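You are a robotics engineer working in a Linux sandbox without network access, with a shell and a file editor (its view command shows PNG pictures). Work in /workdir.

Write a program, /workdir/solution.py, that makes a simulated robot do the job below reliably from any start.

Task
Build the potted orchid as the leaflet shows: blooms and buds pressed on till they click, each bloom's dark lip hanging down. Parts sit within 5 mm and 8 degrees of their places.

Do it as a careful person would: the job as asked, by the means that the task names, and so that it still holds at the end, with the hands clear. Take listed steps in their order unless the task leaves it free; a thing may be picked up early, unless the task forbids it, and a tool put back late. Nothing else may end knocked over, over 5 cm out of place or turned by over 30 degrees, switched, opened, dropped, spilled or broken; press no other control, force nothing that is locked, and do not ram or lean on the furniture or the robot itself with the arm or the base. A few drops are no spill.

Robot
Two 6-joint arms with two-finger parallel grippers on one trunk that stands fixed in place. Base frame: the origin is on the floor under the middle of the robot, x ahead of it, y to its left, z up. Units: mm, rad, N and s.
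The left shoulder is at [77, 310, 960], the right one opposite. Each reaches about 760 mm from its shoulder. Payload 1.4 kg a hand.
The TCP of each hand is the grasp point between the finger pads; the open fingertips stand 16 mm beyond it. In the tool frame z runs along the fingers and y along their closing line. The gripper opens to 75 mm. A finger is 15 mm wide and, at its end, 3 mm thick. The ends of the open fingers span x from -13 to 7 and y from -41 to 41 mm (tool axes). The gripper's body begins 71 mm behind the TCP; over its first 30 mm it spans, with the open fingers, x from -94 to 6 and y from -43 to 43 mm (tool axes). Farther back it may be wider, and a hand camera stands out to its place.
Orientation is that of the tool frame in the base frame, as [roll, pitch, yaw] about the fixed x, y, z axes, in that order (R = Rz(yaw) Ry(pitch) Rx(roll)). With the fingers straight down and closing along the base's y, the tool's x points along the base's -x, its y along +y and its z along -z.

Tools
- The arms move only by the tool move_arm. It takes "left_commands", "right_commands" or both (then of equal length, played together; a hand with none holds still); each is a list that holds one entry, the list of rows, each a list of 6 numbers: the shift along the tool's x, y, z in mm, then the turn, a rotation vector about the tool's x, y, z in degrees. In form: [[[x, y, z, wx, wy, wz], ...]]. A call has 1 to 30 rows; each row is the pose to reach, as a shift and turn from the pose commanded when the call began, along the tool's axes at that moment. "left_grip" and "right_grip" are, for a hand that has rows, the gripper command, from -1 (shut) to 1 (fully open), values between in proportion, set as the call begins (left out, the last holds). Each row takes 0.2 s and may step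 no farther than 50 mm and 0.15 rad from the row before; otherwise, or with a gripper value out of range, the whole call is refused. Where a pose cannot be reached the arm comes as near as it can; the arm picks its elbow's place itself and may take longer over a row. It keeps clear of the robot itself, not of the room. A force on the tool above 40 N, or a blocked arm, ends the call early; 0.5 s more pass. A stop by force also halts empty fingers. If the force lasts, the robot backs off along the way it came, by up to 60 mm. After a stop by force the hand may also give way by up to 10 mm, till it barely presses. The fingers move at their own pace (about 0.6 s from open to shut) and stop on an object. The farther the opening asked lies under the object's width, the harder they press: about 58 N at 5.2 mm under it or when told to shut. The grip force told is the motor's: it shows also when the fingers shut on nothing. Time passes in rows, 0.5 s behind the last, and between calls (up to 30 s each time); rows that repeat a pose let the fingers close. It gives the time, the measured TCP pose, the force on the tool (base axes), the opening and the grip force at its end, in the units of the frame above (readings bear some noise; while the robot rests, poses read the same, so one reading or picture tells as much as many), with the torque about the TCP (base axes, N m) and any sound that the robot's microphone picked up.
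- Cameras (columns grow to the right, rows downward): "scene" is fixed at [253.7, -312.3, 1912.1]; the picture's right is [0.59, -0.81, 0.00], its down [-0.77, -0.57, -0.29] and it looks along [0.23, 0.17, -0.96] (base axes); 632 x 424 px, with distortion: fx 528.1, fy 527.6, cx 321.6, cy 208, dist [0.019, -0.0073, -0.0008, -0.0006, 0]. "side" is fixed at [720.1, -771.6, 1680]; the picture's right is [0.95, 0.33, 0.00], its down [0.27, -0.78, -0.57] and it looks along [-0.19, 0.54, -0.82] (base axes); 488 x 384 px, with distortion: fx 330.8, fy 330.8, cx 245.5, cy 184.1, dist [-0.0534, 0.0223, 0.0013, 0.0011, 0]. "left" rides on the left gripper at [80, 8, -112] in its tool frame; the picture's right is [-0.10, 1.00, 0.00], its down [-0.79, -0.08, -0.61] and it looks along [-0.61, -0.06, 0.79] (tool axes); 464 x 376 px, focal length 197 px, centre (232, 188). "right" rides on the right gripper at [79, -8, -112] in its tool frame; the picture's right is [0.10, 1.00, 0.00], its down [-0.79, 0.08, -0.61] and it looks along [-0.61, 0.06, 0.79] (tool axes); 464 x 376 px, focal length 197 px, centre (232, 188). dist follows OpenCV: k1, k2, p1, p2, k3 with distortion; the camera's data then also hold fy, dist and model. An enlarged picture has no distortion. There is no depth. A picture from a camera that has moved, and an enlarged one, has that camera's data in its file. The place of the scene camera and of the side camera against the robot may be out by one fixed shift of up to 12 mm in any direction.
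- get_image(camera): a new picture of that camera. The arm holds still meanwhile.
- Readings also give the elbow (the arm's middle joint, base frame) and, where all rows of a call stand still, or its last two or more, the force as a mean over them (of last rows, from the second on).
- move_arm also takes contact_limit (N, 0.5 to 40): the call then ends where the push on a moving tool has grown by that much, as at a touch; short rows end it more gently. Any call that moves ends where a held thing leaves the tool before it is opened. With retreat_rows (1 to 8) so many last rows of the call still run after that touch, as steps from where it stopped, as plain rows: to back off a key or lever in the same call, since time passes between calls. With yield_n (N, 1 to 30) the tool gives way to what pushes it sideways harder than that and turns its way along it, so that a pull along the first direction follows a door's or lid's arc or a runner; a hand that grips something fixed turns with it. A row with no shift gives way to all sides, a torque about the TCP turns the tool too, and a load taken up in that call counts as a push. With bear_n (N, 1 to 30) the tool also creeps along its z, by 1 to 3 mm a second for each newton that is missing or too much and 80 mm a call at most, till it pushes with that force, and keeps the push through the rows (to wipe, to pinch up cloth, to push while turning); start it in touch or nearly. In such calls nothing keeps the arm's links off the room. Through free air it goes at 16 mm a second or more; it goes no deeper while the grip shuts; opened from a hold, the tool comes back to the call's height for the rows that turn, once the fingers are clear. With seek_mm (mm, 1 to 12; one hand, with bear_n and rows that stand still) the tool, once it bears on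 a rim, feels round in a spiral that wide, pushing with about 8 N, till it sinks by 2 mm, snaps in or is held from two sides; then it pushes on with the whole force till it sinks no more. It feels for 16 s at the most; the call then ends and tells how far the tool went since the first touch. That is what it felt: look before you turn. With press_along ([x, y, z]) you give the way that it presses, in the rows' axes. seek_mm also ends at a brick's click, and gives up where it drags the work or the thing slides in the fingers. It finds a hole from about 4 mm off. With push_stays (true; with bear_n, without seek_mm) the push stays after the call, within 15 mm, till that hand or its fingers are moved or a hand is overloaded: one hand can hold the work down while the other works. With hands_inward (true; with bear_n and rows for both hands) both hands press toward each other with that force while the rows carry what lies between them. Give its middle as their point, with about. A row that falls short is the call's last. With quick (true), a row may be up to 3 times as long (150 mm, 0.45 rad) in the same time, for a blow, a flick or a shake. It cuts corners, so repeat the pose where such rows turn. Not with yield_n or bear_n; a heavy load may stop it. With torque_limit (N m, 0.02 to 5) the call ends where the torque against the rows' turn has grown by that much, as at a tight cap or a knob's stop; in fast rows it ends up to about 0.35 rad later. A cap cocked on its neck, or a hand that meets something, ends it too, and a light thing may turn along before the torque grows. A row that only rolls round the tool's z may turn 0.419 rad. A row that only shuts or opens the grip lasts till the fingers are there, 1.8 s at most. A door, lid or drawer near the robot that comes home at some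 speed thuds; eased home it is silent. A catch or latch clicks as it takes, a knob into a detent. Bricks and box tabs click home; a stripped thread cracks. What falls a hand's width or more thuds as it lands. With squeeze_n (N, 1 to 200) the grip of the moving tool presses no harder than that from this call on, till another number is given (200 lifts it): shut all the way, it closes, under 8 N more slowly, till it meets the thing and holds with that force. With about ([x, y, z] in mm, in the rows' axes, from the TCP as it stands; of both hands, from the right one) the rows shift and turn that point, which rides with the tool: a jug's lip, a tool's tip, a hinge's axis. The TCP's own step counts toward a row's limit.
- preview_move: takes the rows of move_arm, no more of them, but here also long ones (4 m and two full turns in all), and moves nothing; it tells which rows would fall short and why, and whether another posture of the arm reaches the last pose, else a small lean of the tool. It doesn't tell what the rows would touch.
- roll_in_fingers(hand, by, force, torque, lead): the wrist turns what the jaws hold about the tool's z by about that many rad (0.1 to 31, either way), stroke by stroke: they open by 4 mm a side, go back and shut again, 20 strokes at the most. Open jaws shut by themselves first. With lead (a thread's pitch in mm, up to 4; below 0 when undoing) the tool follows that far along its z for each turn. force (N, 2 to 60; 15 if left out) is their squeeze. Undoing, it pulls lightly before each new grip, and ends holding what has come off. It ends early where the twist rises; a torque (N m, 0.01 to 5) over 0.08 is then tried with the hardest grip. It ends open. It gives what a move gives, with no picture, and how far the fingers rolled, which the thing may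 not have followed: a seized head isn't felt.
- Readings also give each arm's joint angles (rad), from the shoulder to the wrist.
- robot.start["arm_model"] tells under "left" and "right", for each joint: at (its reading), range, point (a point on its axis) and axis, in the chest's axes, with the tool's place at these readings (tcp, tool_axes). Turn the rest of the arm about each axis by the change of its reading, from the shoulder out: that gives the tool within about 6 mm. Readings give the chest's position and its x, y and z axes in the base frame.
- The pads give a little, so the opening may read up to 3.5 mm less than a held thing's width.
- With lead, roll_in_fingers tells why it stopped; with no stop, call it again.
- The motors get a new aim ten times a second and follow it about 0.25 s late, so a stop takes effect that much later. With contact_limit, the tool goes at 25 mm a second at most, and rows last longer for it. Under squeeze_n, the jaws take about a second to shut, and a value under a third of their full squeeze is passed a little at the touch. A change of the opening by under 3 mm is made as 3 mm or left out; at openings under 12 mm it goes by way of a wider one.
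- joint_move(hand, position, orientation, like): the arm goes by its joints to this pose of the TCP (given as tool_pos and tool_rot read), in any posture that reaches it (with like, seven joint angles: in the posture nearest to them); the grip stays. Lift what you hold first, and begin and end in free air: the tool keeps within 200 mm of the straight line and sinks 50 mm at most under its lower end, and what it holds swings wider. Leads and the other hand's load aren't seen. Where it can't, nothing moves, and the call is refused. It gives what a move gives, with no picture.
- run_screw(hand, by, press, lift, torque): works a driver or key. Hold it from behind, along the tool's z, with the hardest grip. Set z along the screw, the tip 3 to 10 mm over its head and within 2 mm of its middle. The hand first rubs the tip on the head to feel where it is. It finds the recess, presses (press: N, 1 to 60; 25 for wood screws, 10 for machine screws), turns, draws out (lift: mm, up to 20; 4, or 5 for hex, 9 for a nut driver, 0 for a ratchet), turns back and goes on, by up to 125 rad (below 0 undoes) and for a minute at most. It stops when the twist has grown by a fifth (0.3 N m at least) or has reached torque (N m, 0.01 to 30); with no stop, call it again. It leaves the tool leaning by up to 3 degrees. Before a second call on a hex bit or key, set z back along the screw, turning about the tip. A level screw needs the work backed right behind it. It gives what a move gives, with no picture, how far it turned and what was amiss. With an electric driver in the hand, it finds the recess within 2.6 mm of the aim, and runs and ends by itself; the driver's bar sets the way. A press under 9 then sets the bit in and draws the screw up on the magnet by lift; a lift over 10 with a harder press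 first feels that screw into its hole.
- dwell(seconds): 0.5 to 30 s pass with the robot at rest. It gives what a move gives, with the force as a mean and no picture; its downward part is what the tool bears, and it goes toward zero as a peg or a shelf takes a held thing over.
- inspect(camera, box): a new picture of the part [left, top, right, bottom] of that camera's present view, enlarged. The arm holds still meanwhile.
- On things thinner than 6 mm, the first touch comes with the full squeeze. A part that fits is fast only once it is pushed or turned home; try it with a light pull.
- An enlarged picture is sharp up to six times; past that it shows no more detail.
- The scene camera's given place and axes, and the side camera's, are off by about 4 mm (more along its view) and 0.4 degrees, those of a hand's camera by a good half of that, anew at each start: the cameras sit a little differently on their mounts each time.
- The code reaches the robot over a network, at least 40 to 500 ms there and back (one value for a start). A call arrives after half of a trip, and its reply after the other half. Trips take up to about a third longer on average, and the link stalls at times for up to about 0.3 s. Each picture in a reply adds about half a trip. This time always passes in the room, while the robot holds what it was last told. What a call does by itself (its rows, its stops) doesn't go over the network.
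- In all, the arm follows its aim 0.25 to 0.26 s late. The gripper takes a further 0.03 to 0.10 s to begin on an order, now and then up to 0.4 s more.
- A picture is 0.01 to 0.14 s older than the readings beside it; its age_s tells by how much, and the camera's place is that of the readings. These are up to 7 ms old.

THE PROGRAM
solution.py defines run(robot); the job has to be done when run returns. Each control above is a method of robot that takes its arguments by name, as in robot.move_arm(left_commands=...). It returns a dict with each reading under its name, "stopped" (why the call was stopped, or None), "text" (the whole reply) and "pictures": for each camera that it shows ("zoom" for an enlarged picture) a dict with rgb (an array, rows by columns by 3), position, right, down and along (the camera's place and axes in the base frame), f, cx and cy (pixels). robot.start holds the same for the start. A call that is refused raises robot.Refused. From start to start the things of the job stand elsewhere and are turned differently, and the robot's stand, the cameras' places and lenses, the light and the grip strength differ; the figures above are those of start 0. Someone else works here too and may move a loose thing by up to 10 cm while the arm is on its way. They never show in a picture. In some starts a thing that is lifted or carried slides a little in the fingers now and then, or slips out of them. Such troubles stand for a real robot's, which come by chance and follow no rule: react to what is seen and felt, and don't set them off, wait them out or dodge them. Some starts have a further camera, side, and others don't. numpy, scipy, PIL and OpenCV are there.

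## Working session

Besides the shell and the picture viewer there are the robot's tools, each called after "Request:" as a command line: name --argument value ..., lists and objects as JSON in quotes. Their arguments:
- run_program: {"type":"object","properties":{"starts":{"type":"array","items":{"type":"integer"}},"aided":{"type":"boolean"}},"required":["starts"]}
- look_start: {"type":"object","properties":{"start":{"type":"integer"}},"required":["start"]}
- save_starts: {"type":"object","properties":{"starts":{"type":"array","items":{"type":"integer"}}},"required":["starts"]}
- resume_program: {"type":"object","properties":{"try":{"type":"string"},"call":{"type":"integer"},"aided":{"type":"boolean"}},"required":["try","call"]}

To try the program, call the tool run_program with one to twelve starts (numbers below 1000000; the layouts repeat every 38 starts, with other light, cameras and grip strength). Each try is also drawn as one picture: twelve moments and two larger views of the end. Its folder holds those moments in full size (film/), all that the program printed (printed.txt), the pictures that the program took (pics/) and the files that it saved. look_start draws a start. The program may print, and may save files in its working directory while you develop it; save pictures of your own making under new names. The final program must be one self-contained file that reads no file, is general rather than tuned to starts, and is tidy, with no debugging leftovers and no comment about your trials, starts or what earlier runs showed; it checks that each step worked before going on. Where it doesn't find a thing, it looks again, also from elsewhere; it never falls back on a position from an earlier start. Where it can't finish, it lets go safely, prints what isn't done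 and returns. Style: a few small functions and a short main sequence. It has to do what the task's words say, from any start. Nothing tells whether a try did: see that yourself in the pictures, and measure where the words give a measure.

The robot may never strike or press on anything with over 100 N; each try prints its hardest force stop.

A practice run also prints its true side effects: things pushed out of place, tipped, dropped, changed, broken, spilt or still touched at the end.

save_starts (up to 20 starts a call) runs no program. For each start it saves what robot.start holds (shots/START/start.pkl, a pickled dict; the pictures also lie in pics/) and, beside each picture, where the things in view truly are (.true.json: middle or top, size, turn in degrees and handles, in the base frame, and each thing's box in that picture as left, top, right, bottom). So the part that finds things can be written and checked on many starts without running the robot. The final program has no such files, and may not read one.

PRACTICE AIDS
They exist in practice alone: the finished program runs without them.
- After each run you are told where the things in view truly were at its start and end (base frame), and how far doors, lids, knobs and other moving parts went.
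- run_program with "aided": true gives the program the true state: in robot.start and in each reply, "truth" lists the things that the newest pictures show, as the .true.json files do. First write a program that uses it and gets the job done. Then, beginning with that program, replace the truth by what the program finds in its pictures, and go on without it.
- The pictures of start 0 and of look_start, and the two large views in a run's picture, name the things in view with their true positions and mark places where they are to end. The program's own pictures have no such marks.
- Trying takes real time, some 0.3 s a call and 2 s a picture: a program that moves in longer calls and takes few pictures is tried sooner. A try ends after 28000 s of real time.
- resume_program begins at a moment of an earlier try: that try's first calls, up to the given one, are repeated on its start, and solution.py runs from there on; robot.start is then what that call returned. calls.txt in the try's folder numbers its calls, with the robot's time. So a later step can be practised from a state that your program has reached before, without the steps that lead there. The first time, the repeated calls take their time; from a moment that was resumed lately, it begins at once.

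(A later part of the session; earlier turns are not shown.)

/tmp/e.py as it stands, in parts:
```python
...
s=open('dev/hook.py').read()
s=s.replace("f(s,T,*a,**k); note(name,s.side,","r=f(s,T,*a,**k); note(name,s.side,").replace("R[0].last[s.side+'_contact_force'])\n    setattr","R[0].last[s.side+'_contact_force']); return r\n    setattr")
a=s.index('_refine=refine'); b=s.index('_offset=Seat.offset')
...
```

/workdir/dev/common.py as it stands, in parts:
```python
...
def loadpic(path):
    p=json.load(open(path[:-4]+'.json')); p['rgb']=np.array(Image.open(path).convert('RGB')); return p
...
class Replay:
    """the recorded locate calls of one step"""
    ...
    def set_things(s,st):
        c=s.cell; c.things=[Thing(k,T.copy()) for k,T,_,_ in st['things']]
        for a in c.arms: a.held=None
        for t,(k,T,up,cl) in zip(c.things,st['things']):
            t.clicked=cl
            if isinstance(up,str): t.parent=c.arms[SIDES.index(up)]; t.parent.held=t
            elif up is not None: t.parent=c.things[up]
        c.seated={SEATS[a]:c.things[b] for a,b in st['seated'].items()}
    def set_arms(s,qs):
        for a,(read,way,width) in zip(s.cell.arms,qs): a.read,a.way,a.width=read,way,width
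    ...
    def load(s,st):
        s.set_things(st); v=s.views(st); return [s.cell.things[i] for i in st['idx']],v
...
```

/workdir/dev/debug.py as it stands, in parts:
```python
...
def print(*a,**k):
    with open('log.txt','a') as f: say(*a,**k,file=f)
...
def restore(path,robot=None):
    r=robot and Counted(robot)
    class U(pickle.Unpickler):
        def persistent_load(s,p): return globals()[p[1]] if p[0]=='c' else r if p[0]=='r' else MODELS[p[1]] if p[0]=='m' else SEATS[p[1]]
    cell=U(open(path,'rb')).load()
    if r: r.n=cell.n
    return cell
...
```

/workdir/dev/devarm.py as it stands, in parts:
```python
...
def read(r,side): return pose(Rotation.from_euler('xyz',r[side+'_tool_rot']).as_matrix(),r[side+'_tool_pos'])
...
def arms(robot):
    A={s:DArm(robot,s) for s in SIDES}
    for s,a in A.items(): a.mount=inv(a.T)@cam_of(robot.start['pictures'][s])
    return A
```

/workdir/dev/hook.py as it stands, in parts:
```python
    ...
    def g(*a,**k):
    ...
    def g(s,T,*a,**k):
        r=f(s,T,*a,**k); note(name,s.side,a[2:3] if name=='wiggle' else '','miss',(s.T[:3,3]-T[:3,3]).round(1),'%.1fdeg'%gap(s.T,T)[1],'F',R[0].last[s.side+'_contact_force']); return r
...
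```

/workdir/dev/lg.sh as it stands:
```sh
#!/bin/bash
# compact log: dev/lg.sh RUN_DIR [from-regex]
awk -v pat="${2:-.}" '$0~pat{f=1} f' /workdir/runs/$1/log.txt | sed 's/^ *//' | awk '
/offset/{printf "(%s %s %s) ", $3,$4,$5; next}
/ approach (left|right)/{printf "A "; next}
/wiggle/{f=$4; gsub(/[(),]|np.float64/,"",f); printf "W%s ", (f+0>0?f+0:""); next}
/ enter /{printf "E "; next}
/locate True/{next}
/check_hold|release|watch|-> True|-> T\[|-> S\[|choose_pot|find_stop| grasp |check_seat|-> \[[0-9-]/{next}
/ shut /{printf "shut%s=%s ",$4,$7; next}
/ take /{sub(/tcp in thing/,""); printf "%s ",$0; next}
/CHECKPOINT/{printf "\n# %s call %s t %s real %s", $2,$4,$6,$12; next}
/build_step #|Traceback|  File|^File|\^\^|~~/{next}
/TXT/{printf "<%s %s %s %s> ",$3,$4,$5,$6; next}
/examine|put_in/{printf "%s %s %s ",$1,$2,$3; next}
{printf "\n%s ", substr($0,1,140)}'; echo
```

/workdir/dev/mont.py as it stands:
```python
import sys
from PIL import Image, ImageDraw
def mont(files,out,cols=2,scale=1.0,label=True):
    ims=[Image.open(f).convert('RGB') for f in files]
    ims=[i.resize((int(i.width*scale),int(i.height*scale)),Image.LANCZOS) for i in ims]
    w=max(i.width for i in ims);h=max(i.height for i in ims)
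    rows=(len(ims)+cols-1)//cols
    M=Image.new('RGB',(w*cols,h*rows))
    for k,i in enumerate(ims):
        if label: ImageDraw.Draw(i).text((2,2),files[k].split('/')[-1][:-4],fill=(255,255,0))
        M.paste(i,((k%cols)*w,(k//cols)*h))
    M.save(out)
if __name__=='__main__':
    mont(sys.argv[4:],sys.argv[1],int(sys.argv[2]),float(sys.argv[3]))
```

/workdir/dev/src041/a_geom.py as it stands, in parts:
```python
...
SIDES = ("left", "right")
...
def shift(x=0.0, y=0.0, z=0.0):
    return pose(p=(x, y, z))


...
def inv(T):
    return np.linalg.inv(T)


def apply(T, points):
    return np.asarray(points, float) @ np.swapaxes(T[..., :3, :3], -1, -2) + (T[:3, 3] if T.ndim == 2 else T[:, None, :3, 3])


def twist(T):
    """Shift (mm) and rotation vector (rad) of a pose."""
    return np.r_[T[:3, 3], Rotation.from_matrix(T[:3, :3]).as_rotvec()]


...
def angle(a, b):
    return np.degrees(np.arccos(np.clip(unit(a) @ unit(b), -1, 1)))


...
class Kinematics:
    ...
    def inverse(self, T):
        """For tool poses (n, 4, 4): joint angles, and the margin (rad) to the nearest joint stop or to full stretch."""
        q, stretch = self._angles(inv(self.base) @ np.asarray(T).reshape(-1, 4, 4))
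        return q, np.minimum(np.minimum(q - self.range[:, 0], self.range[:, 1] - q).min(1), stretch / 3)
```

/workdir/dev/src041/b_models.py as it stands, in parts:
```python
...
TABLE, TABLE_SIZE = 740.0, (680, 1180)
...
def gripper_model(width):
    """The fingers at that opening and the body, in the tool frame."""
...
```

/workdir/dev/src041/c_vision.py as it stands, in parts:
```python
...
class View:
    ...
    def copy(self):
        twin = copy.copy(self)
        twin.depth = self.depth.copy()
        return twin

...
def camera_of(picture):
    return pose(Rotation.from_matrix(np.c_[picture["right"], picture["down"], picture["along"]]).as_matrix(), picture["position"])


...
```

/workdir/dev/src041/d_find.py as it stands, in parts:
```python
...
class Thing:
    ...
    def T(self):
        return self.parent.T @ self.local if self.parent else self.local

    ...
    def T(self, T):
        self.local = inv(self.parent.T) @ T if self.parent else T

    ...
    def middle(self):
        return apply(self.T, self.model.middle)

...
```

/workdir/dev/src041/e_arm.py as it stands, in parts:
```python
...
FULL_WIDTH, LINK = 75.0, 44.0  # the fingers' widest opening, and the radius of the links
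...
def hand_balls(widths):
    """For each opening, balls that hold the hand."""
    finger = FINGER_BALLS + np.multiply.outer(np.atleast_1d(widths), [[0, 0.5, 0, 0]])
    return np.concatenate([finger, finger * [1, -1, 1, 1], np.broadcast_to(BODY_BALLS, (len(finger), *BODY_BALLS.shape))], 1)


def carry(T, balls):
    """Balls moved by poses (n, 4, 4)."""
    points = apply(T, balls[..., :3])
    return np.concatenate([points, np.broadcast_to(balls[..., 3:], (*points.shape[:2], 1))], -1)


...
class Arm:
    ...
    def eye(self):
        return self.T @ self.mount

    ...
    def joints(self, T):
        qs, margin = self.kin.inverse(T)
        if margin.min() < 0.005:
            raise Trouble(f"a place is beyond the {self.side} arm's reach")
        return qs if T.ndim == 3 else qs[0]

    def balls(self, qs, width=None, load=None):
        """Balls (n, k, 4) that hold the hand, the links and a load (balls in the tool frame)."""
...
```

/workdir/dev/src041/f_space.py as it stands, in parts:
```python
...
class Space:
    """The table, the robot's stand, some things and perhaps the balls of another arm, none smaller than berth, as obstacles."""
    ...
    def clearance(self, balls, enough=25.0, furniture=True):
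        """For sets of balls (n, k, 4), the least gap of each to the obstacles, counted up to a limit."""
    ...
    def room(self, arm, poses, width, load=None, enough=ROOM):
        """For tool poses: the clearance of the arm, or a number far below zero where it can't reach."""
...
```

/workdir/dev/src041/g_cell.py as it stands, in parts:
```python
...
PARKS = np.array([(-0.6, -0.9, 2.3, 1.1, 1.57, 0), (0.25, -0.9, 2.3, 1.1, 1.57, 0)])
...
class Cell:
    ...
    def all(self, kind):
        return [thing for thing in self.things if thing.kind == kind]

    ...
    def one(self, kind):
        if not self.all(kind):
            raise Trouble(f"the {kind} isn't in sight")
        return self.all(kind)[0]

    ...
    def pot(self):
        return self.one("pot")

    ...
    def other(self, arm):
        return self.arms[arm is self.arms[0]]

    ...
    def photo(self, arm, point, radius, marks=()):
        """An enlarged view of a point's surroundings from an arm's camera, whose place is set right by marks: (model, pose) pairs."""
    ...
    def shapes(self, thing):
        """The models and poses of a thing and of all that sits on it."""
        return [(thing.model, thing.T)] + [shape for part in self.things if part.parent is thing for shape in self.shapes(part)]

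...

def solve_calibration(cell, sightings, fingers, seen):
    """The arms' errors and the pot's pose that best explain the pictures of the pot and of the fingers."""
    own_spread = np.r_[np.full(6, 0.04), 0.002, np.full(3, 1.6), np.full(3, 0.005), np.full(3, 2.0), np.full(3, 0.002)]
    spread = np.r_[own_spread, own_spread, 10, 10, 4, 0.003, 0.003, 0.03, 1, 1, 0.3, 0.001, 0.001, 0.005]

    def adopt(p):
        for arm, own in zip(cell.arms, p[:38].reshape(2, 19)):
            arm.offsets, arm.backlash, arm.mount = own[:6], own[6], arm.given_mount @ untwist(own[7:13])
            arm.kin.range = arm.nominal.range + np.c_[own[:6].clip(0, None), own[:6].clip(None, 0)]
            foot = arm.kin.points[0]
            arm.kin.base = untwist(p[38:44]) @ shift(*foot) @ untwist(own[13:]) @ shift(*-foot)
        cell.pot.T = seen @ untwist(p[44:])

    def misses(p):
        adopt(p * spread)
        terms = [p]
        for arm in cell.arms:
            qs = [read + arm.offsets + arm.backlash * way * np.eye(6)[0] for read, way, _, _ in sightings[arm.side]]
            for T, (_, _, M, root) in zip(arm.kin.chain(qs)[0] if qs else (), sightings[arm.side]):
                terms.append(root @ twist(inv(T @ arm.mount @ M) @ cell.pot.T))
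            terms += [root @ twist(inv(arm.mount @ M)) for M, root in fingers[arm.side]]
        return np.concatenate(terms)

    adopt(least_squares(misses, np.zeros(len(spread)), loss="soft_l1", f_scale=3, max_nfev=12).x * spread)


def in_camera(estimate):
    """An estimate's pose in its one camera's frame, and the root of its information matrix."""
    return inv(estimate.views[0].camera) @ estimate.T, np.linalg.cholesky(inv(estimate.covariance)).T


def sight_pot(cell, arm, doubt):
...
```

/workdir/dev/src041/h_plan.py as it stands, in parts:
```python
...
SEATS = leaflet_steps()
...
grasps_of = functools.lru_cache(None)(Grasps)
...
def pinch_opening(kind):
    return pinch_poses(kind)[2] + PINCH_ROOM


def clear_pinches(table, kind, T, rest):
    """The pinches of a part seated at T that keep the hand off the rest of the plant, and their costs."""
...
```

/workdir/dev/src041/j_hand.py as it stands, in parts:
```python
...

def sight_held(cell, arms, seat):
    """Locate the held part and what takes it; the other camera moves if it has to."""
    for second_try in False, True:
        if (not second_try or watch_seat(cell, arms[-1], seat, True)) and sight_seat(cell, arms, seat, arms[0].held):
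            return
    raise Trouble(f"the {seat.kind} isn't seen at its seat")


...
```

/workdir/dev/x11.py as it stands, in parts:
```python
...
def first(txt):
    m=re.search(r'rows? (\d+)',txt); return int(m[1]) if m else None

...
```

```bash
cd /workdir; cat > dev/f15.py <<'EOF'
"""why no pinch: python dev/f15.py run step call"""
exec(open('/workdir/dev/common.py').read())
def why(run,k,n):
    rp=Replay(run,k); cell=rp.cell; st=[s for s in rp.states if s['n']<=n][-1]
    rp.set_things(st); rp.set_arms(st['arms']); seat=SEATS[k]
    holder=[a for a in cell.arms if a.held][0]; thing=holder.held; arm=cell.other(holder); spike=cell.one(seat.base)
    print(run,'holder',holder.side,holder.T[:3,3],'z',holder.T[:3,2],'x',holder.T[:3,0],'pot',cell.pot.T[:3,3],np.degrees(np.arcsin(cell.pot.T[1,0])),'spike z',spike.T[:3,2])
    poses,cost=clear_pinches(cell.table,seat.kind,spike.T@seat.T,[t for t in cell.plant if t is not thing])
    m=arm.kin.inverse(poses)[1]; print(len(poses),'reach',(m>0.05).sum(),'best margin',m.max())
    poses=poses[m>0.05]; op=np.full(len(poses),pinch_opening(seat.kind))
    for name,space in ('things',cell.space()),('holder',Space(cell.table,[],holder.balls(holder.q)[0],berth=0)):
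        r=np.array([space.room(arm,poses@shift(z=-b),op,enough=10) for b in (0,4,18,40)]).T
        if name=='things': ok=(r>[-2.6,0,1.5,4]).all(1); print('free of things',ok.sum())
        else:
            for i in np.flatnonzero(ok)[np.argsort(-r[ok].min(1))[:4]]: print(r[i],poses[i][:3,2],poses[i][:3,0],m[m>0.05][i])
            i=np.flatnonzero(ok)[r[ok].min(1).argmax()]
            A=arm.balls(arm.joints(poses[i]),op[0])[0]; B=holder.balls(holder.q)[0]
            D=np.linalg.norm(A[:,None,:3]-B[:,:3],axis=2)-A[:,None,3]-B[:,3]-17*((A[:,None,3]==LINK)|(B[:,3]==LINK)); a,b=np.unravel_index(D.argmin(),D.shape); print('closest',a,len(A),A[a],b,B[b],D.min())
why('041_start0',9,1238); why('041_start14',9,812)
EOF
python dev/f15.py
```

```text
041_start0 holder right [523.55 -11.8  964.75] z [ 0.98 -0.17 -0.  ] x [ 0.17  0.98 -0.  ] pot [ 527.66 -141.75  740.77] -4.78186127052298 spike z [-0.99  0.15  0.  ]
205 reach 23 best margin 0.19349927473034934
free of things 13
[ 9.94  9.95 10.   10.  ] [-0.14 -0.9  -0.41] [ 0.06 -0.42  0.91] 0.11572967314360394
[ 9.23 10.   10.   10.  ] [-0.15 -0.93 -0.33] [ 0.07 -0.34  0.94] 0.0732669276843172
[ 8.22 10.   10.   10.  ] [-0.14 -0.86 -0.49] [-0.07 -0.48  0.87] 0.13022072792200254
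[ 7.67 10.   10.   10.  ] [-0.14 -0.9  -0.41] [-0.06 -0.4   0.91] 0.157052152242794
closest 17 183 [511.44  -0.43 971.27   2.8 ] 34 [508.22  -6.95 990.68   4.77] 13.170276494556948
041_start14 holder right [523.33  27.94 965.99] z [ 1.   -0.1  -0.01] x [0.1  0.98 0.17] pot [521.85 -97.08 742.37] -5.717608835972856 spike z [-0.98  0.17  0.02]
204 reach 14 best margin 0.14823304432018736
free of things 0Traceback (most recent call last):
  File "/workdir/dev/f15.py", line 19, in <module>
    why('041_start0',9,1238); why('041_start14',9,812)
                              ~~~^^^^^^^^^^^^^^^^^^^^^
  File "/workdir/dev/f15.py", line 16, in why
    i=np.flatnonzero(ok)[r[ok].min(1).argmax()]
                         ~~~~~~~~~~~~~~~~~~~^^
ValueError: attempt to get argmax of an empty sequence
```

```bash
cd /workdir; grep -B7 -m1 "pinch #9" runs/041_start0/log.txt | cut -c1-170;  grep -B7 -m1 "pinch #9" runs/041_start14/log.txt | cut -c1-170
python - <<'EOF'
s=open('/workdir/dev/f15.py').read()
s=s.replace("rp.set_things(st); rp.set_arms(st['arms'])","rp.set_things([s for s in rp.states if s['n']>n][0]); rp.set_arms(st['arms'])")
s=s.replace("if name=='things': ok=(r>[-2.6,0,1.5,4]).all(1); print('free of things',ok.sum())","""if name=='things':
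            ok=(r>[-2.6,0,1.5,4]).all(1); print('free of things',ok.sum())
            for i in np.argsort(-r.min(1))[:3]:
                A=arm.balls(arm.joints(poses[i]),op[0])[0]; g=space.clearance(A[:,None],10); print(r[i],poses[i][:3,2],poses[i][:3,0],g.argmin(),A[g.argmin()])
            if not ok.any(): return""")
open('/workdir/dev/f15.py','w').write(s)
EOF
python dev/f15.py
```

```text
  [1232|2826]    offset 1.0 9.1 0.6deg [ 1.  -0.   9.1  0.6 -0.   0. ]
  [1233|2832] wiggle right (0,) miss [ 0.3 -0.4  0.2] 0.7deg F [-5.5, -3.6, 3.7]
  [1235|2832] locate True tall spike 0.91 [ 0.4  0.1 -0.7 -0.3 -1.4 -0.1] bloom 0.93 [ 0.1 -0.  -0.1 -0.  -0.2 -0. ]
  [1235|2832]    offset 0.2 7.1 1.0deg [ 0.2 -0.1  7.1  0.6  0.7 -0.4]
  [1236|2838] wiggle right (0,) miss [ 0.3 -1.1  2. ] 1.1deg F [-5.5, -4.3, 4.0]
  [1238|2838] locate True tall spike 0.87 [-0.   0.6  0.4  0.2 -2.2 -0.7] bloom 0.93 [ 0.2  0.  -0.3  0.1 -0.1  0.1]
  [1238|2838]    offset 0.2 2.2 1.3deg [-0.2  0.1  2.2  0.1  1.3  0. ]
  [1238|2838] pinch #9 bloom bloom@[534 -12 965] 0
  [806|1609]    offset 1.1 8.9 1.6deg [ 0.7  0.9  8.9  0.9  1.  -0.7]
  [807|1614] wiggle right (0,) miss [-0.6 -0.7  0. ] 0.6deg F [-4.8, -5.3, 2.7]
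  [809|1614] locate True tall spike 0.92 [ 0.1  0.   0.6  0.4 -1.6 -0.3] bloom 0.89 [-0.  -0.  -0.1 -0.1  0.1  0.1]
  [809|1614]    offset 0.3 4.4 1.4deg [ 0.1 -0.3  4.4 -0.4  1.4 -0.1]
  [810|1619] wiggle right (0,) miss [-1.4 -1.8  1.3] 0.5deg F [-6.0, -4.8, 3.9]
  [812|1619] locate True tall spike 0.90 [-0.3  0.1  0.3  0.  -1.9 -0.8] bloom 0.92 [-0.   0.   0.1  0.   0.  -0. ]
  [812|1619]    offset 0.6 3.4 1.8deg [-0.3 -0.5  3.4  0.2  1.6  0.7]
  [812|1619] pinch #9 bloom bloom@[532  31 967] 0
041_start0 holder right [523.55 -11.8  964.75] z [ 0.98 -0.17 -0.  ] x [ 0.17  0.98 -0.  ] pot [ 526.59 -142.04  741.34] -6.569237033737988 spike z [-0.98  0.19  0.  ]
205 reach 13 best margin 0.1441651542934994
free of things 0
[  7.45   8.09 -99.   -99.  ] [-0.17 -0.89 -0.42] [-0.08 -0.41  0.91] 107 [590.39  48.2  987.65  17.33]
[  6.64   7.33   7.65 -99.  ] [-0.17 -0.89 -0.42] [ 0.04 -0.43  0.9 ] 107 [589.46  50.4  983.38  17.33]
[  8.2    8.54   8.57 -99.  ] [-0.18 -0.92 -0.34] [-0.06 -0.33  0.94] 107 [590.72  49.91 981.48  17.33]Traceback (most recent call last):
  File "/workdir/dev/f15.py", line 23, in <module>
    why('041_start0',9,1238); why('041_start14',9,812)
                              ~~~^^^^^^^^^^^^^^^^^^^^^
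  File "/workdir/dev/f15.py", line 6, in why
    holder=[a for a in cell.arms if a.held][0]; thing=holder.held; arm=cell.other(holder); spike=cell.one(seat.base)
           ~~~~~~~~~~~~~~~~~~~~~~~~~~~~~~~~^^^
IndexError: list index out of range
```

```bash
cd /workdir; show(){ awk -v a=$2 -v b=$3 '{ if (match($0,/\[[0-9]+\|/)) { n=substr($0,RSTART+1,RLENGTH-2)+0; if (n>=a && n<=b) print } }' runs/$1/log.txt | grep "offset\|wiggle\|approach" | sed 's/^ *//; s/np.float64//; s/ F \[.*//' | awk '/offset/{sub(/.*deg /,""); printf "%s\n",$0; next} /wiggle/{printf "W%s ",$4; next} {printf "A "}' | awk '{gsub(/ +/," "); printf "%s; ",$0} END{print ""}' | sed -E 's/\[ ?([-0-9.]+) ([-0-9.]+) ([-0-9.]+) [^]]*\]/\1,\2,\3/g'; }; echo s6; show 041_start6 800 898; echo s0; show 041_start0 1417 1504; echo s10a; show 040_start10 0 99999 >/dev/null; grep -n "put_in right #12\|doesn't go in" runs/040_start10/log.txt | cut -c1-80; declare -f show > dev/show.sh
```

```text
s6
-1.2,53.3,1.7; A -1.6,40.3,1.4; A 1.,38.4,0.; W(0,) -3.1,35.2,-0.5; -2.3,44.7,1.2; A -1.1,42.9,1.3; W(0,) -0.8,34.9,-2.1; W(4.0,) -0.6,34.9,-2.4; W(8.0,) 0.1,34.6,-2.4; -0.4,44.6,0.5; A 0.9,41.8,0.3; W(0,) -2.1,35.1,-3.1; -2.4,43.1,0.2; W(0,) -0.9,35.1,-3.1; W(4.0,) -0.,34.9,-3.6; W(8.0,) 4.1,34.3,-5.8; 5.6,43.,-4.; A -6.6,45.,5.4; A 0.8,37.2,0.5; W(0,) -4.1,35.8,2.4; -1.9,42.3,5.3; A 1.4,40.5,-2.4; W(0,) -2.,35.4,-2.4; -0.4,42.4,-1.6; A -3.9,41.7,0.5; A -2.4,41.,1.; W(0,) -5.3,35.5,-1.8; -3.7,44.5,-1.2; 
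s0
1.8,49.9,1.9; A 1.1,37.,0.2; W(0,) -4.1,34.4,-2.6; -5.3,44.9,-2.; A 0.2,40.7,-0.2; W(0,) -5.8,35.2,-2.7; -7.,45.1,-0.7; A 1.6,39.7,-1.2; W(0,) -5.,34.3,-3.; -6.7,46.9,-2.6; A -0.9,40.7,-1.3; W(0,) -4.1,34.5,-2.6; -6.1,45.6,-1.6; A 0.6,39.9,2.2; W(0,) -2.6,34.4,-2.2; -4.1,46.7,-2.1; A 2.1,40.,-1.1; W(0,) -1.7,34.5,-2.1; W(4.0,) -2.7,34.5,-1.8; -3.9,47.3,-2.2; A -2.7,41.3,-1.5; A -0.3,39.9,-0.2; W(0,) -4.4,34.5,-2.; -6.4,47.8,-2.; 
s10a
732:  [987|1900] TROUBLE the bud doesn't go in
733:build_step: the bud doesn't go in
826: [1113|2172] put_in right #12 short spike
928:  [1237|2316] TROUBLE the short spike doesn't go in
929:build_step: the short spike doesn't go in
953: [1272|2395] put_in right #12 short spike
1057:  [1394|2541] TROUBLE the short spike doesn't go in
1058:build_step: the short spike doesn't go in
1591:  [1951|3637] TROUBLE the bloom doesn't go in
1592:build_step: the bloom doesn't go in
```

```bash
cd /workdir; awk '{ if (match($0,/\[[0-9]+\|/)) { n=substr($0,RSTART+1,RLENGTH-2)+0; if (n>=280 && n<=360) print } }' runs/041_start0/log.txt | sed 's/^ *//' | cut -c1-150 | grep -v "approach\|enter\|-> "; ls runs/041_start0/f03[0-6]*.jpg | xargs -n1 basename | tr '\n' ' '
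```

```text
[280|751] put_in right #1 long leaf
[280|751] watch left 0.6 False
[284|760] locate True pot 0.77 [-1.  -1.5  5.7 -0.   0.   0.6] long leaf 0.87 [-0.  -1.5 -0.8 -2.2 -0.5 -0.4]
[284|760]    offset 4.7 34.1 2.2deg [-3.3  3.4 34.1 -2.  -0.2 -0.9]
[287|764] locate True pot 0.79 [ 2.9 -0.2 -2.2 -0.  -0.  -0.5] long leaf 0.77 [ 0.3 -0.3 -0.  -0.4 -0.2 -0.1]
[287|764]    offset 3.1 29.5 0.9deg [ 0.8 -3.  29.5 -0.7 -0.4  0.4]
[291|770] locate True pot 0.80 [-0.1  0.4 -0.6 -0.   0.   0.2] long leaf 0.77 [-0.3 -0.7  0.8 -1.   1.1 -0.2]
[291|770]    offset 1.4 27.4 1.7deg [-1.2 -0.8 27.4 -1.   1.3 -0.6]
[292|775] wiggle right (0,) miss [0.2 0.1 4.2] 0.6deg F [12.8, 2.9, 1.1]
[294|775] locate True pot 0.81 [ 0.2  0.2 -0.9  0.   0.   0.1] long leaf 0.71 [ 0.   2.  -0.8  2.8 -1.   0.3]
[294|775]    offset 2.1 21.4 2.9deg [-0.5  2.  21.4  2.9 -0.4 -0.2]
[296|783] wiggle right (4.0,) miss [2.6 0.  4.7] 0.5deg F [-8.1, -2.6, -1.1]
[298|783] locate True pot 0.72 [ 0.3 -0.2  0.4 -0.   0.  -0.2] long leaf 0.68 [-0.2  2.2  0.1  3.1  0.4  0.4]
[298|783]    offset 4.9 21.2 3.7deg [-0.9  4.8 21.2  3.6  0.6  0.8]
[302|788] locate True pot 0.77 [-0.9 -0.1  1.  -0.  -0.   0.2] long leaf 0.70 [-0.2  1.1  1.1  1.5  1.   0.1]
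[302|788]    offset 7.9 32.2 5.5deg [-2.8  7.4 32.2  5.2  1.7  0.8]
[302|788]    offset 7.9 32.2 5.5deg [-2.8  7.4 32.2  5.2  1.7  0.8]
[303|792] TROUBLE a place is beyond the right arm's reach
[303|792] free_hands
[305|800] check_hold right
[306|800] locate True long leaf 0.89 [ 0.5 -0.7 -0.6 -1.1 -0.9 -0.3]
[306|800] find_spare_place right
[306|800] lay_down right T[ 595. -349.  761.]
[307|816] check_hold right
[308|816] locate True long leaf 0.85 [-0.  -0.4 -0.4 -0.6 -0.  -0.3]
[309|819] release right
[312|830] search
[321|830] build_step #1 long leaf
[321|830] find_stopover long leaf@[ 568 -286  755] S[ 522. -178.  796.]
[321|830] move_aside long leaf@[ 568 -286  755] S[ 532. -389.  750.]
[321|830] examine right long leaf@[ 568 -286  755] T[ 594. -336.  764.]
[325|854] locate True long leaf 0.95 [-3.1 -4.7 -3.2 -1.4 -1.   3.4]
[325|854] grasp right long leaf@[ 568 -290  754] 1479
[333|870] shut right 35 N width 4.3
[333|870] take right long leaf tcp in thing [-1.7 10.2 25.1] z [-0.01 -0.81  0.59] y [ 1.   -0.01  0.  ] tilt 48
[334|873] check_hold right
[335|873] locate True long leaf 0.84 [ 0.4 -0.7  1.6 -0.1 -0.9 -0.1]
[335|873] lay_down right T[ 532. -389.  750.]
[336|876] check_hold right
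[337|876] locate True long leaf 0.83 [-0.2  0.6  1.5  1.1  0.4  0. ]
[338|880] release right
[340|884] find_stopover long leaf@[ 560 -334  754] S[ 522. -178.  796.]
[340|884] move_aside long leaf@[ 560 -334  754] S[ 559. -614.  740.]
[340|884] examine right long leaf@[ 560 -334  754] T[ 583. -344.  776.]
[344|905] locate True long leaf 0.88 [-1.8 -4.7 -0.3 -2.1  1.7  3.7]
[344|905] grasp right long leaf@[ 558 -335  754] 3108
[353|926] shut right 35 N width 7.6
[353|926] take right long leaf tcp in thing [47.8 10.6 53.8] z [ 0.4  -0.92  0.01] y [-0.02 -0.    1.  ] tilt 29
[354|929] check_hold right
[355|929] locate True long leaf 0.73 [-12.8  11.2   2.8   3.4   0.5  -4.5]
[355|929] lay_down right T[ 559. -614.  740.]
[356|936] check_hold right
[357|936] locate True long leaf 0.63 [-0.4  0.   0.3  0.   0.1  0.3]
[358|939] release right
[360|944] find_stopover long leaf@[ 619 -599  758] S[ 522. -178.  796.]
[360|944] move_aside long leaf@[ 619 -599  758] S[ 543. -432.  740.]
[360|944] examine right long leaf@[ 619 -599  758] T[ 561. -609.  790.]
f0302.jpg f0306.jpg f0308.jpg f0325.jpg f0335.jpg f0337.jpg f0344.jpg f0355.jpg f0357.jpg f0364.jpg 
```

```bash
cd /workdir; python dev/mont.py /tmp/m.png 3 0.5 runs/041_start0/f0{308,325,344,355,357,364}.jpg; cat > dev/drift.py <<'EOF'
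"""do the misses of successive first pushes agree? python dev/drift.py runs..."""
import sys,re,numpy as np
pairs={}
for run in sys.argv[1:]:
    cur=None
    for line in open(run+'/log.txt'):
        m=re.match(r'\s*\[(\d+)\|\d+\] +(.*)',line)
        if not m: continue
        t=m[2]
        if t.startswith('put_in'): kind=t.split()[-1]; cur=[]; last='A'; pre=None
        elif cur is None: continue
        elif t.startswith('approach'): last='A'
        elif t.startswith('wiggle'): last='W1' if last=='A' else 'W'
        elif t.startswith('offset'):
            v=np.array(t.split('[')[1].rstrip(']\n').split(),float)
            depth={'leaf':22,'spike':35}.get(kind,9)
            if last=='W1':
                if cur: pairs.setdefault(kind,[]).append((cur[-1],v[:2],v[2]))
                cur.append(v[:2]); last='W'
        elif t.startswith(('release','pinch','TROUBLE')): cur=None
for k,p in pairs.items():
    a=np.array([x[0] for x in p]); b=np.array([x[1] for x in p])
    print(k,len(p),'rms %.2f %.2f'%(np.sqrt((a**2).sum(1).mean()),np.sqrt((b**2).sum(1).mean())),'gain %.2f'%((a*b).sum()/(a*a).sum()),'rms after 0.6: %.2f'%np.sqrt(((b-0.6*a)**2).sum(1).mean()))
EOF
python dev/drift.py runs/039_* runs/040_* runs/041_*
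```

```text
Traceback (most recent call last):
  File "/workdir/dev/drift.py", line 6, in <module>
    for line in open(run+'/log.txt'):
                ~~~~^^^^^^^^^^^^^^^^
FileNotFoundError: [Errno 2] No such file or directory: 'runs/039_start5/log.txt'
```

View /tmp/m.png

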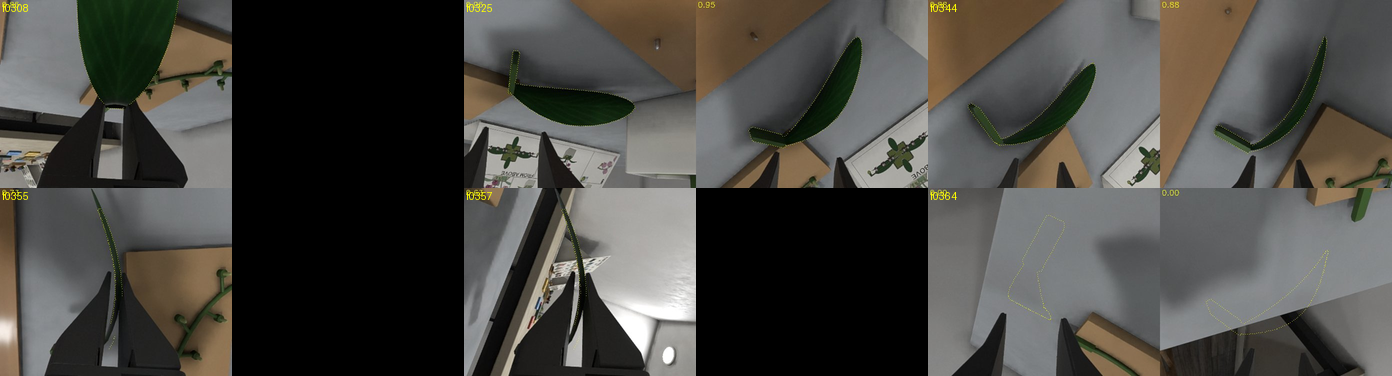

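```bash
cd /workdir; python dev/drift.py $(ls runs/0{39,40,41}_*/log.txt | xargs -n1 dirname); dev/lg.sh 041_start1 | sed -n 1,22p | cut -c1-260; grep -A12 -m1 "c_make_room" runs/041_start1/log.txt | cut -c1-150
```

```text
leaf 32 rms 3.14 2.47 gain 0.24 rms after 0.6: 2.62
spike 41 rms 35.37 34.88 gain 0.98 rms after 0.6: 13.88
bud 16 rms 2.82 2.18 gain -0.08 rms after 0.6: 2.88
bloom 7 rms 2.80 1.92 gain 0.41 rms after 0.6: 1.62

# c_prepare call 0 t 0 real 0
[2|9] search 
# c_calibrate call 11 t 9 real 31
[11|9] calibrate 
# c_place_pot call 59 t 170 real 139
[59|170] place_pot 
[59|170] move_aside long leaf@[472 -32 768] S[ 491. -465.  740.] [59|170] examine right A E shut35=14.5 [69|220] take right long leaf  [-7.8  0.1 42.8] z [ 0.5   0.01 -0.87] y [-0.    1.    0.01] tilt 27 
[71|223] lay_down right T[ 491. -465.  740.] E 
[78|240] move_aside short leaf@[ 540 -103  749] S[ 540. -423.  742.] [78|240] examine right A E shut35=13.1 [90|266] take right short leaf  [-9.7 -1.2 41.3] z [ 0.58  0.   -0.81] y [-0.  1.  0.] tilt 8 
[92|269] lay_down right T[ 540. -423.  742.] E 
[99|285] move_aside short leaf@[511  26 749] S[ 632. -453.  742.] [99|285] examine right A E shut35=13.2 [110|311] take right short leaf  [-5.3  1.4 34.4] z [ 1.    0.01 -0.1 ] y [-0.01  1.    0.  ] tilt 57 
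[112|314] lay_down right T[ 632. -453.  742.] E 
[117|327] drag_pot A A E shut40=61.9 
# c_make_room call 141 t 382 real 391
[141|382] make_room 
[141|382] -> [inf] cpu 7.2 
[141|382] move_aside bloom@[697 -39 751] [141|382] examine right 
[148|421] move_aside bloom@[692 -40 752] S[422. 451. 740.] [148|421] examine left 
[155|453] -> [inf] cpu 5.7 
[155|453] move_aside bloom@[698 -39 751] [155|453] examine right 
# c_build_step00 call 162 t 487 real 548[162|487] examine right A E shut35=13.1 [173|531] take right long leaf  [-10.3   1.6  37.7] z [ 0.91  0.01 -0.41] y [-0.    1.    0.01] tilt 48 [176|539] put_in right (2.5 44.6 6.4deg) A (0.4 26.5 0.8deg) W (0.2 19.5 1.1
CHECKPOINT c_make_room call 141 t 382 pics 46 cpu 75 real 391
[141|382] make_room
 [141|382] find_stopover bloom@[697 -39 751] S[ 515. -216.  949.]
  [141|382] -> [inf] cpu 7.2
 [141|382] move_aside bloom@[697 -39 751]
  [141|382] examine right bloom@[697 -39 751]
   [148|421] locate True bloom 0.96 [  6.7   5.7   5.4  15.1 -29.7   5.7]
 [148|421] find_stopover bloom@[692 -40 752] S[ 515. -216.  949.]
  [148|421] -> [2.4,S[422. 451. 740.]] cpu 6.6
 [148|421] move_aside bloom@[692 -40 752] S[422. 451. 740.]
  [148|421] examine left bloom@[692 -40 752] T[685. -35. 764.]
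   [155|453] locate True bloom 0.86 [-4.2 -4.3 -1.7  0.2  0.2 -0.4]
 [155|453] find_stopover bloom@[698 -39 751] S[ 515. -216.  949.]ls: cannot access 'runs/039_*/log.txt': No such file or directory
```

```bash
cd /workdir; cat > dev/f16.py <<'EOF'
exec(open('/workdir/dev/common.py').read())
cell=restore('/workdir/runs/041_start1/c_build_step00.pkl')
far=max(cell.all('bloom'),key=lambda t:t.middle[0]); print(far.T, far.middle)
for a in cell.arms:
    print(a.side,apply(a.kin.base,a.kin.points[0]),a.offsets,np.linalg.norm((far.middle-apply(a.kin.base,a.kin.points[0]))[:2]))
    g=grasps_of('bloom'); P=far.T@g.T; m=a.kin.inverse(P)[1]; space=cell.space(without=[far])
    hb=carry(P,hand_balls(g.opening)); low=(hb[...,2]-hb[...,3]).min(1)-TABLE
    ok=low>-3
    for i in np.flatnonzero(ok)[np.argsort(-m[ok])[:5]]:
        r=[space.room(a,shift(z=35*o)@P[i][None]@shift(z=-b),g.opening[i],enough=8)[0] for o,b in ((0,0),(0,40),(1,0),(0,4),(0,18))]
        print(' margin %.3f low %.1f'%(m[i],low[i]),'tilt %.0f'%angle(P[i][:3,2],-Z),P[i][:3,0],np.array(r),'lowest ball',(hb[i,:,2]-hb[i,:,3]).argmin())
print([(t.kind,t.middle) for t in cell.things if np.linalg.norm(t.middle-far.middle)<200])
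print(np.abs(cell.arms[0].kin.links),cell.arms[0].kin.wrist_in_tool)
EOF
python dev/f16.py; grep -n "PALM\b\|^FINGER" -A3 dev/src/b_models.py | head -20
```

```text
[[ -0.81  -0.58  -0.01 692.  ]
 [  0.58  -0.81  -0.01 -39.38]
 [ -0.    -0.01   1.   742.44]
 [  0.     0.     0.     1.  ]] [691.6  -39.88 752.34]
left [ 75.39 300.82 916.41] [-0.06  0.02 -0.02  0.12  0.02 -0.01] 704.1203527376316
 margin 0.077 low 6.4 tilt 54 [-0.52  0.26 -0.81] [6.5  5.66 8.   8.   8.  ] lowest ball 165
 margin 0.071 low 6.7 tilt 54 [-0.47  0.35 -0.81] [6.83 6.73 8.   8.   8.  ] lowest ball 165
 margin 0.048 low 3.8 tilt 54 [-0.52  0.26 -0.81] [3.88 7.4  8.   6.21 8.  ] lowest ball 165
 margin 0.043 low 6.1 tilt 54 [-0.56  0.16 -0.81] [-99.     6.28 -99.     7.25   8.  ] lowest ball 165
 margin 0.040 low 4.1 tilt 54 [-0.47  0.35 -0.81] [-99.     8.   -99.     6.54   8.  ] lowest ball 165
right [  37.31 -299.31  924.57] [ 0.05  0.01 -0.   -0.06 -0.01 -0.  ] 703.8454527192628
 margin 0.084 low 5.4 tilt 55 [-0.53 -0.24 -0.82] [-13.16 -15.52 -10.07 -14.56 -12.58] lowest ball 165
 margin 0.077 low 5.5 tilt 55 [-0.56 -0.14 -0.82] [-14.96 -10.05  -9.92 -11.71 -12.42] lowest ball 165
 margin 0.057 low 2.8 tilt 55 [-0.53 -0.24 -0.82] [-11.48 -16.06 -12.59 -12.69 -13.98] lowest ball 165
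 margin 0.056 low 5.3 tilt 55 [-0.48 -0.33 -0.82] [-15.1   -4.7  -14.79 -16.49 -14.66] lowest ball 165
 margin 0.048 low 2.9 tilt 55 [-0.56 -0.14 -0.82] [-14.11  -7.45 -12.55 -15.43 -14.86] lowest ball 165
[('pot', array([520.65, -78.52, 782.65])), ('bloom', array([691.6 , -39.88, 752.34]))]
[264.01 252.17  73.99] [ -44.06   -0.01 -166.36]
154:FINGER = np.array([  # z, x from, x to, inner face, thickness at the edge, thickness at the rib
155-    (16, -2.27, 4.33, -0.06, 0.01, 0.25), (14.5, -4.79, 6.62, -0.02, 1.63, 2.86), (0, -17.73, 6.36, 0.02, 3.3, 5.61),
156-    (-12, -28.42, 6.53, 0.76, 3.58, 6.93), (-28, -42.91, 6.66, 0.91, 8.04, 13.38), (-42, -62.45, 6.68, 1.81, 10.33, 18.33),
157-    (-52, -88.5, 6.87, 2.32, 10.16, 21.45), (-58, -94, 7, 2, 12, 29), (-71, -94, 7, 2, 12, 29)])
158:PALM = Model([(box([-94, 10], [-52, 52], [-110, -66]), None)])
159-
160-
161-def gripper_model(width):
--
163:    pieces = [(PALM.vertices, None)]
164-    for side in (1, -1):
165-        cuts = [np.array([(b, y, z), (a, y, z), (a, y + edge, z), (max(a, b - 6), y + rib, z), (b, y + rib, z)])
166-                for z, a, b, y, edge, rib in FINGER]
```

```bash
cd /workdir; cat > dev/f17.py <<'EOF'
exec(open('/workdir/dev/common.py').read())
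for f in sorted(glob.glob('/workdir/runs/04[01]_*/c_place_pot.pkl')):
    cell=restore(f); n=int(f.split('start')[1].split('/')[0]); c0=restore(f.replace('place_pot','calibrate'))
    tr=json.load(open(glob.glob(f'/workdir/shots/{n}/pics/*scene*.true.json')[0])); tr=tr if isinstance(tr,list) else tr.get('things',tr)
    pot=[t for t in tr if 'pot' in t.get('name','')]
    print(f.split('/')[3],'pot seen',c0.pot.T[:2,3],'%.1f'%np.degrees(np.arctan2(c0.pot.T[1,0],c0.pot.T[0,0])),'cal',cell.pot.T[:2,3],'%.1f'%np.degrees(np.arctan2(cell.pot.T[1,0],cell.pot.T[0,0])),'true',[(t.get('middle') or t.get('top'),t.get('turn')) for t in pot][:1])
    for a in cell.arms: print('    ',a.side,a.nominal.points[0],apply(a.kin.base,a.kin.points[0]),np.degrees(twist(a.kin.base)[3:]),np.degrees(a.offsets))
print(pot)
EOF
python dev/f17.py; sed -i 's/cur.append(v\[:2\])/cur.append(w)/; s/(cur\[-1\],v\[:2\],v\[2\])/(cur[-1],w,v[2])/; s/^            depth=.*/            w=v[[0,2]] if kind=="spike" else v[:2]/' dev/drift.py; python dev/drift.py runs/04[01]_*; grep -n "spread = " dev/src040/g_cell.py
```

```text
040_start1 pot seen [620.36  76.03] 1.0 cal [620.39  76.05] 1.1 true [(None, None)]
     left [ 60.1 300.1 919. ] [ 75.34 297.48 915.45] [-0.12 -0.   -3.32] [-3.33  0.86 -1.07  7.2   1.09 -0.26]
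     right [  60.1 -299.9  919. ] [  38.85 -302.7   920.5 ] [-0.18 -0.05 -3.32] [ 3.32  0.43 -0.25 -3.51 -0.56 -0.1 ]
040_start10 pot seen [520.49  21.89] -68.0 cal [520.37  21.9 ] -68.0 true [(None, None)]
     left [ 59.8 299.9 919.2] [ 71.86 300.89 918.9 ] [-0.13  0.05  0.15] [-0.47  0.18 -0.09  1.87  0.1   1.24]
     right [  59.8 -300.1  919.2] [  73.35 -299.77  921.36] [-0.18 -0.02  0.14] [0.01 0.2  0.29 0.56 0.14 1.43]
040_start12 pot seen [561.59  36.56] 24.7 cal [561.6   36.57] 24.8 true [(None, None)]
     left [ 59.9 299.8 919. ] [ 70.56 299.99 919.63] [-0.07 -0.01 -2.3 ] [-2.67  0.67  0.    3.77 -2.4   5.99]
     right [  59.9 -300.2  919. ] [  45.09 -303.5   923.07] [-0.17 -0.11 -2.3 ] [ 2.06  0.22  0.39 -2.78  1.5   1.39]
040_start3 pot seen [576.31 -93.76] 41.5 cal [576.33 -93.81] 41.5 true [(None, None)]
     left [ 59.9 300.3 919. ] [ 61.22 302.36 919.4 ] [ 0.16 -0.09 -0.78] [-1.09  0.23  0.09  1.99  0.27  1.21]
     right [  59.9 -299.7  919. ] [  52.46 -296.5   919.08] [ 0.08 -0.03 -0.78] [ 1.09  0.22 -0.22 -0.2   1.08  0.78]
041_start0 pot seen [633.26 -43.47] -66.3 cal [633.31 -43.43] -66.3 true [(None, None)]
     left [ 59.9 299.9 919.2] [ 63.87 293.27 922.1 ] [ 0.15 -0.03 -1.89] [-1.08  0.32  0.41  1.72  1.66 -1.49]
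     right [  59.9 -300.1  919.2] [  43.25 -306.46  923.06] [ 0.   -0.06 -1.89] [ 1.38  0.4  -0.07 -2.2  -0.77 -0.22]
041_start1 pot seen [620.4   76.03] 0.9 cal [620.44  76.05] 1.0 true [(None, None)]
     left [ 60.1 300.1 919. ] [ 75.39 300.82 916.41] [-0.38  0.12 -3.47] [-3.2   1.06 -1.07  6.84  1.17 -0.38]
     right [  60.1 -299.9  919. ] [  37.31 -299.31  924.57] [-0.43 -0.02 -3.47] [ 3.06  0.48 -0.22 -3.42 -0.79 -0.18]
041_start14 pot seen [608.08 -59.47] -89.4 cal [608.02 -59.56] -89.3 true [(None, None)]
     left [ 60. 300. 919.] [ 59.34 309.21 921.89] [ 0.15 -0.25  0.88] [ 0.94  0.43  0.18 -1.68 -0.67  0.88]
     right [  60. -300.  919.] [  68.95 -291.36  921.22] [ 0.04 -0.17  0.88] [-0.81 -0.    0.88  0.65  1.4  -0.7 ]
041_start6 pot seen [593.59 -46.34] 0.0 cal [593.44 -46.36] 0.1 true [(None, None)]
     left [ 59.9 300.1 919.2] [ 73.05 302.58 920.73] [ 0.02 -0.13  0.43] [ 0.76  0.49  0.24  1.49  0.9  -1.08]
     right [  59.9 -299.9  919.2] [  77.88 -296.32  920.79] [-0.08 -0.18  0.43] [-0.54  0.38  0.32  2.84 -0.42 -3.35]
[{'name': 'orchid pot', 'centre': [588.0, -50.0, 779.0], 'size': [101.0, 101.0, 79.0], 'yaw': -90.0, 'tilt': 0, 'foot_top_z': [740.0, 819.0], 'box': [269, 232, 335, 304]}]
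leaf 32 rms 3.14 2.47 gain 0.24 rms after 0.6: 2.62
spike 41 rms 4.56 4.54 gain 0.73 rms after 0.6: 3.13
bud 16 rms 2.82 2.18 gain -0.08 rms after 0.6: 2.88
bloom 7 rms 2.80 1.92 gain 0.41 rms after 0.6: 1.62
154:    own_spread = np.r_[np.full(6, 0.04), 0.002, np.full(3, 1.6), np.full(3, 0.005), np.full(3, 2.0), np.full(3, 0.002)]
155:    spread = np.r_[own_spread, own_spread, 10, 10, 4, 0.003, 0.003, 0.03, 1, 1, 0.3, 0.001, 0.001, 0.005]
```

```bash
cd /workdir; cat > dev/f18.py <<'EOF'
"""recalibrate from recorded pictures with other priors; test by the two arms' agreement"""
exec(open('/workdir/dev/common.py').read())
import inspect as _i
SRC=open('/workdir/dev/src/g_cell.py').read(); SRC=SRC[SRC.index('def solve_calibration'):SRC.index('def in_camera')]
def solver(own,base):
    g=dict(globals()); exec(SRC.replace('np.full(3, 2.0), np.full(3, 0.002)',own).replace('10, 10, 4, 0.003, 0.003, 0.03',base).replace('max_nfev=12','max_nfev=25').replace('    adopt(least_squares(','    global R; R=(least_squares(').replace('.x * spread)','); adopt(R.x*spread)'),g)
    def f(*a): g['solve_calibration'](*a); return g['R']
    return f
VAR={'old':solver('np.full(3, 2.0), np.full(3, 0.002)','10, 10, 4, 0.003, 0.003, 0.03'),
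     'own12':solver('np.full(3, 12.0), np.full(3, 0.002)','10, 10, 4, 0.003, 0.003, 0.01'),
     'own12r':solver('np.full(3, 12.0), np.full(3, 0.02)','10, 10, 4, 0.003, 0.003, 0.01')}
for run in sys.argv[1:]:
    rp=Replay(run,-1); cell=restore(f'/workdir/runs/{run}/c_place_pot.pkl'); cell.robot=rp; seen=cell.pot.T.copy()
    end=int([l for l in open(f'/workdir/runs/{run}/log.txt') if 'CHECKPOINT c_place_pot' in l][0].split()[3])
    calls=[c for c in sorted(rp.pics) if 11<c<=end]; S={s:[] for s in SIDES}; F={s:[] for s in SIDES}; prev={s:PARKS[0] for s in SIDES}
    half=len(calls)//2
    for j,c in enumerate(calls):
        arm=cell.arms[j>=half]; rp.call=c; cell.other(arm).read=PARKS[0].copy(); pic=loadpic(rp.pics[c])
        arm.read=arm.nominal.inverse(camera_of(pic)@inv(arm.given_mount))[0][0]; arm.way=np.sign(arm.read-prev[arm.side]); prev[arm.side]=arm.read; arm.width=75
        if j%half<half-2: S[arm.side]+=sight_pot(cell,arm,12)
        else: F[arm.side]=[(inv(arm.mount),np.diag([3,3,1,300,300,300.]))]
    sts=[s for s in rp.states if len(s['views'])==2 and s['views'][0][1]!=s['views'][1][1] and s['stack'][1]=='sight_held']
    sts=list({s['seat']:s for s in sts}.values()); print(run,[len(S[s]) for s in SIDES],len(sts))
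    for name,f in VAR.items():
        R=f(cell,S,F,seen); out=[]
        for a,b in zip(cell.arms,rp.cell.arms): b.offsets,b.backlash,b.mount,b.kin=a.offsets,a.backlash,a.mount,a.kin
        for st in sts:
            rp.set_things(st); call,side,_,qs=st['views'][1]; rp.set_arms(qs); rp.call=call; c2=rp.cell; arm=c2.arms[SIDES.index(side)]; first=c2.other(arm)
            v=c2.photo(arm,first.T[:3,3],50,[(gripper_model(first.width),first.T),*c2.shapes(first.held)]); out.append(np.linalg.norm(v.camera[:3,3]-arm.eye[:3,3]))
        print('  %-7s cost %.0f'%(name,R.cost),'mean %.1f max %.1f'%(np.mean(out),max(out)),*[(apply(a.kin.base,a.kin.points[0])-a.nominal.points[0]).round(0) for a in cell.arms],*[np.degrees(a.offsets).round(1) for a in cell.arms],flush=True)
EOF
export OMP_NUM_THREADS=1 OPENBLAS_NUM_THREADS=1; (timeout 500 python dev/f18.py 041_start1 041_start6 > /tmp/a.txt 2>&1 &  timeout 500 python dev/f18.py 041_start0 041_start14 > /tmp/b.txt 2>&1; wait); cat /tmp/a.txt /tmp/b.txt
```

```text
041_start1 [8, 8] 18
  old     cost 137 mean 2.4 max 4.4 [16. -0. -3.] [-23.   0.   5.] [-3.3  0.9 -1.   6.9  1.2 -0.3] [ 3.1  0.5 -0.3 -3.4 -0.8 -0.3]
  own12   cost 132 mean 2.4 max 5.0 [16. -0. -5.] [-23.   0.   9.] [-0.1  0.7 -1.1  7.1  1.1 -0.2] [-0.   0.8 -0.  -3.8 -0.8 -0.4]
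  own12r  cost 128 mean 2.2 max 4.7 [16. -1. -4.] [-22.  -2.   9.] [-0.2  0.1 -1.   7.1  1.1 -0.3] [ 0.1  0.9 -0.1 -3.7 -0.9  0.1]
041_start6 [8, 8] 19
  old     cost 33 mean 1.6 max 4.4 [13.  2.  2.] [17.  4.  3.] [ 0.7  0.5  0.3  1.4  0.9 -1.1] [-0.5  0.5  0.4  2.7 -0.4 -3.4]
  own12   cost 32 mean 1.6 max 4.2 [13.  2.  2.] [17.  4.  3.] [ 0.3  0.5  0.3  1.4  0.9 -1.1] [-0.2  0.5  0.4  2.7 -0.4 -3.4]
  own12r  cost 29 mean 1.2 max 2.7 [13.  3.  2.] [17.  3.  2.] [ 0.3  0.3  0.3  1.4  0.8 -1. ] [-0.   1.1  0.2  2.6 -0.5 -3.1]
041_start0 [8, 8] 19
  old     cost 28 mean 2.8 max 6.6 [ 4. -7.  3.] [-16.  -6.   4.] [-1.1  0.4  0.4  1.7  1.6 -1.5] [ 1.4  0.4 -0.1 -2.2 -0.8 -0.2]
  own12   cost 27 mean 2.5 max 6.6 [ 4. -7.  3.] [-16.  -7.   5.] [ 0.5  0.3  0.4  1.8  1.6 -1.5] [-0.2  0.5 -0.1 -2.3 -0.8 -0.2]
  own12r  cost 24 mean 2.3 max 7.6 [ 5. -6.  4.] [-16.  -8.   5.] [ 0.5 -0.2  0.5  1.7  1.6 -1.3] [-0.1  0.4 -0.  -2.3 -0.8 -0.1]
041_start14 [8, 8] 19
  old     cost 31 mean 2.9 max 6.2 [-2.  8.  3.] [10.  7.  2.] [ 1.   0.4  0.2 -1.7 -0.7  0.8] [-0.8 -0.   0.8  0.7  1.4 -0.6]
  own12   cost 30 mean 2.9 max 6.6 [-1.  9.  3.] [10.  7.  3.] [ 0.1  0.5  0.2 -1.7 -0.6  0.8] [ 0.1  0.   0.8  0.7  1.4 -0.6]
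  own12r  cost 27 mean 2.1 max 4.9 [-0. 10.  3.] [10.  6.  3.] [ 0.2  0.6  0.1 -1.7 -0.8  1.2] [ 0.2 -0.2  0.9  0.7  1.3 -0.4]
```

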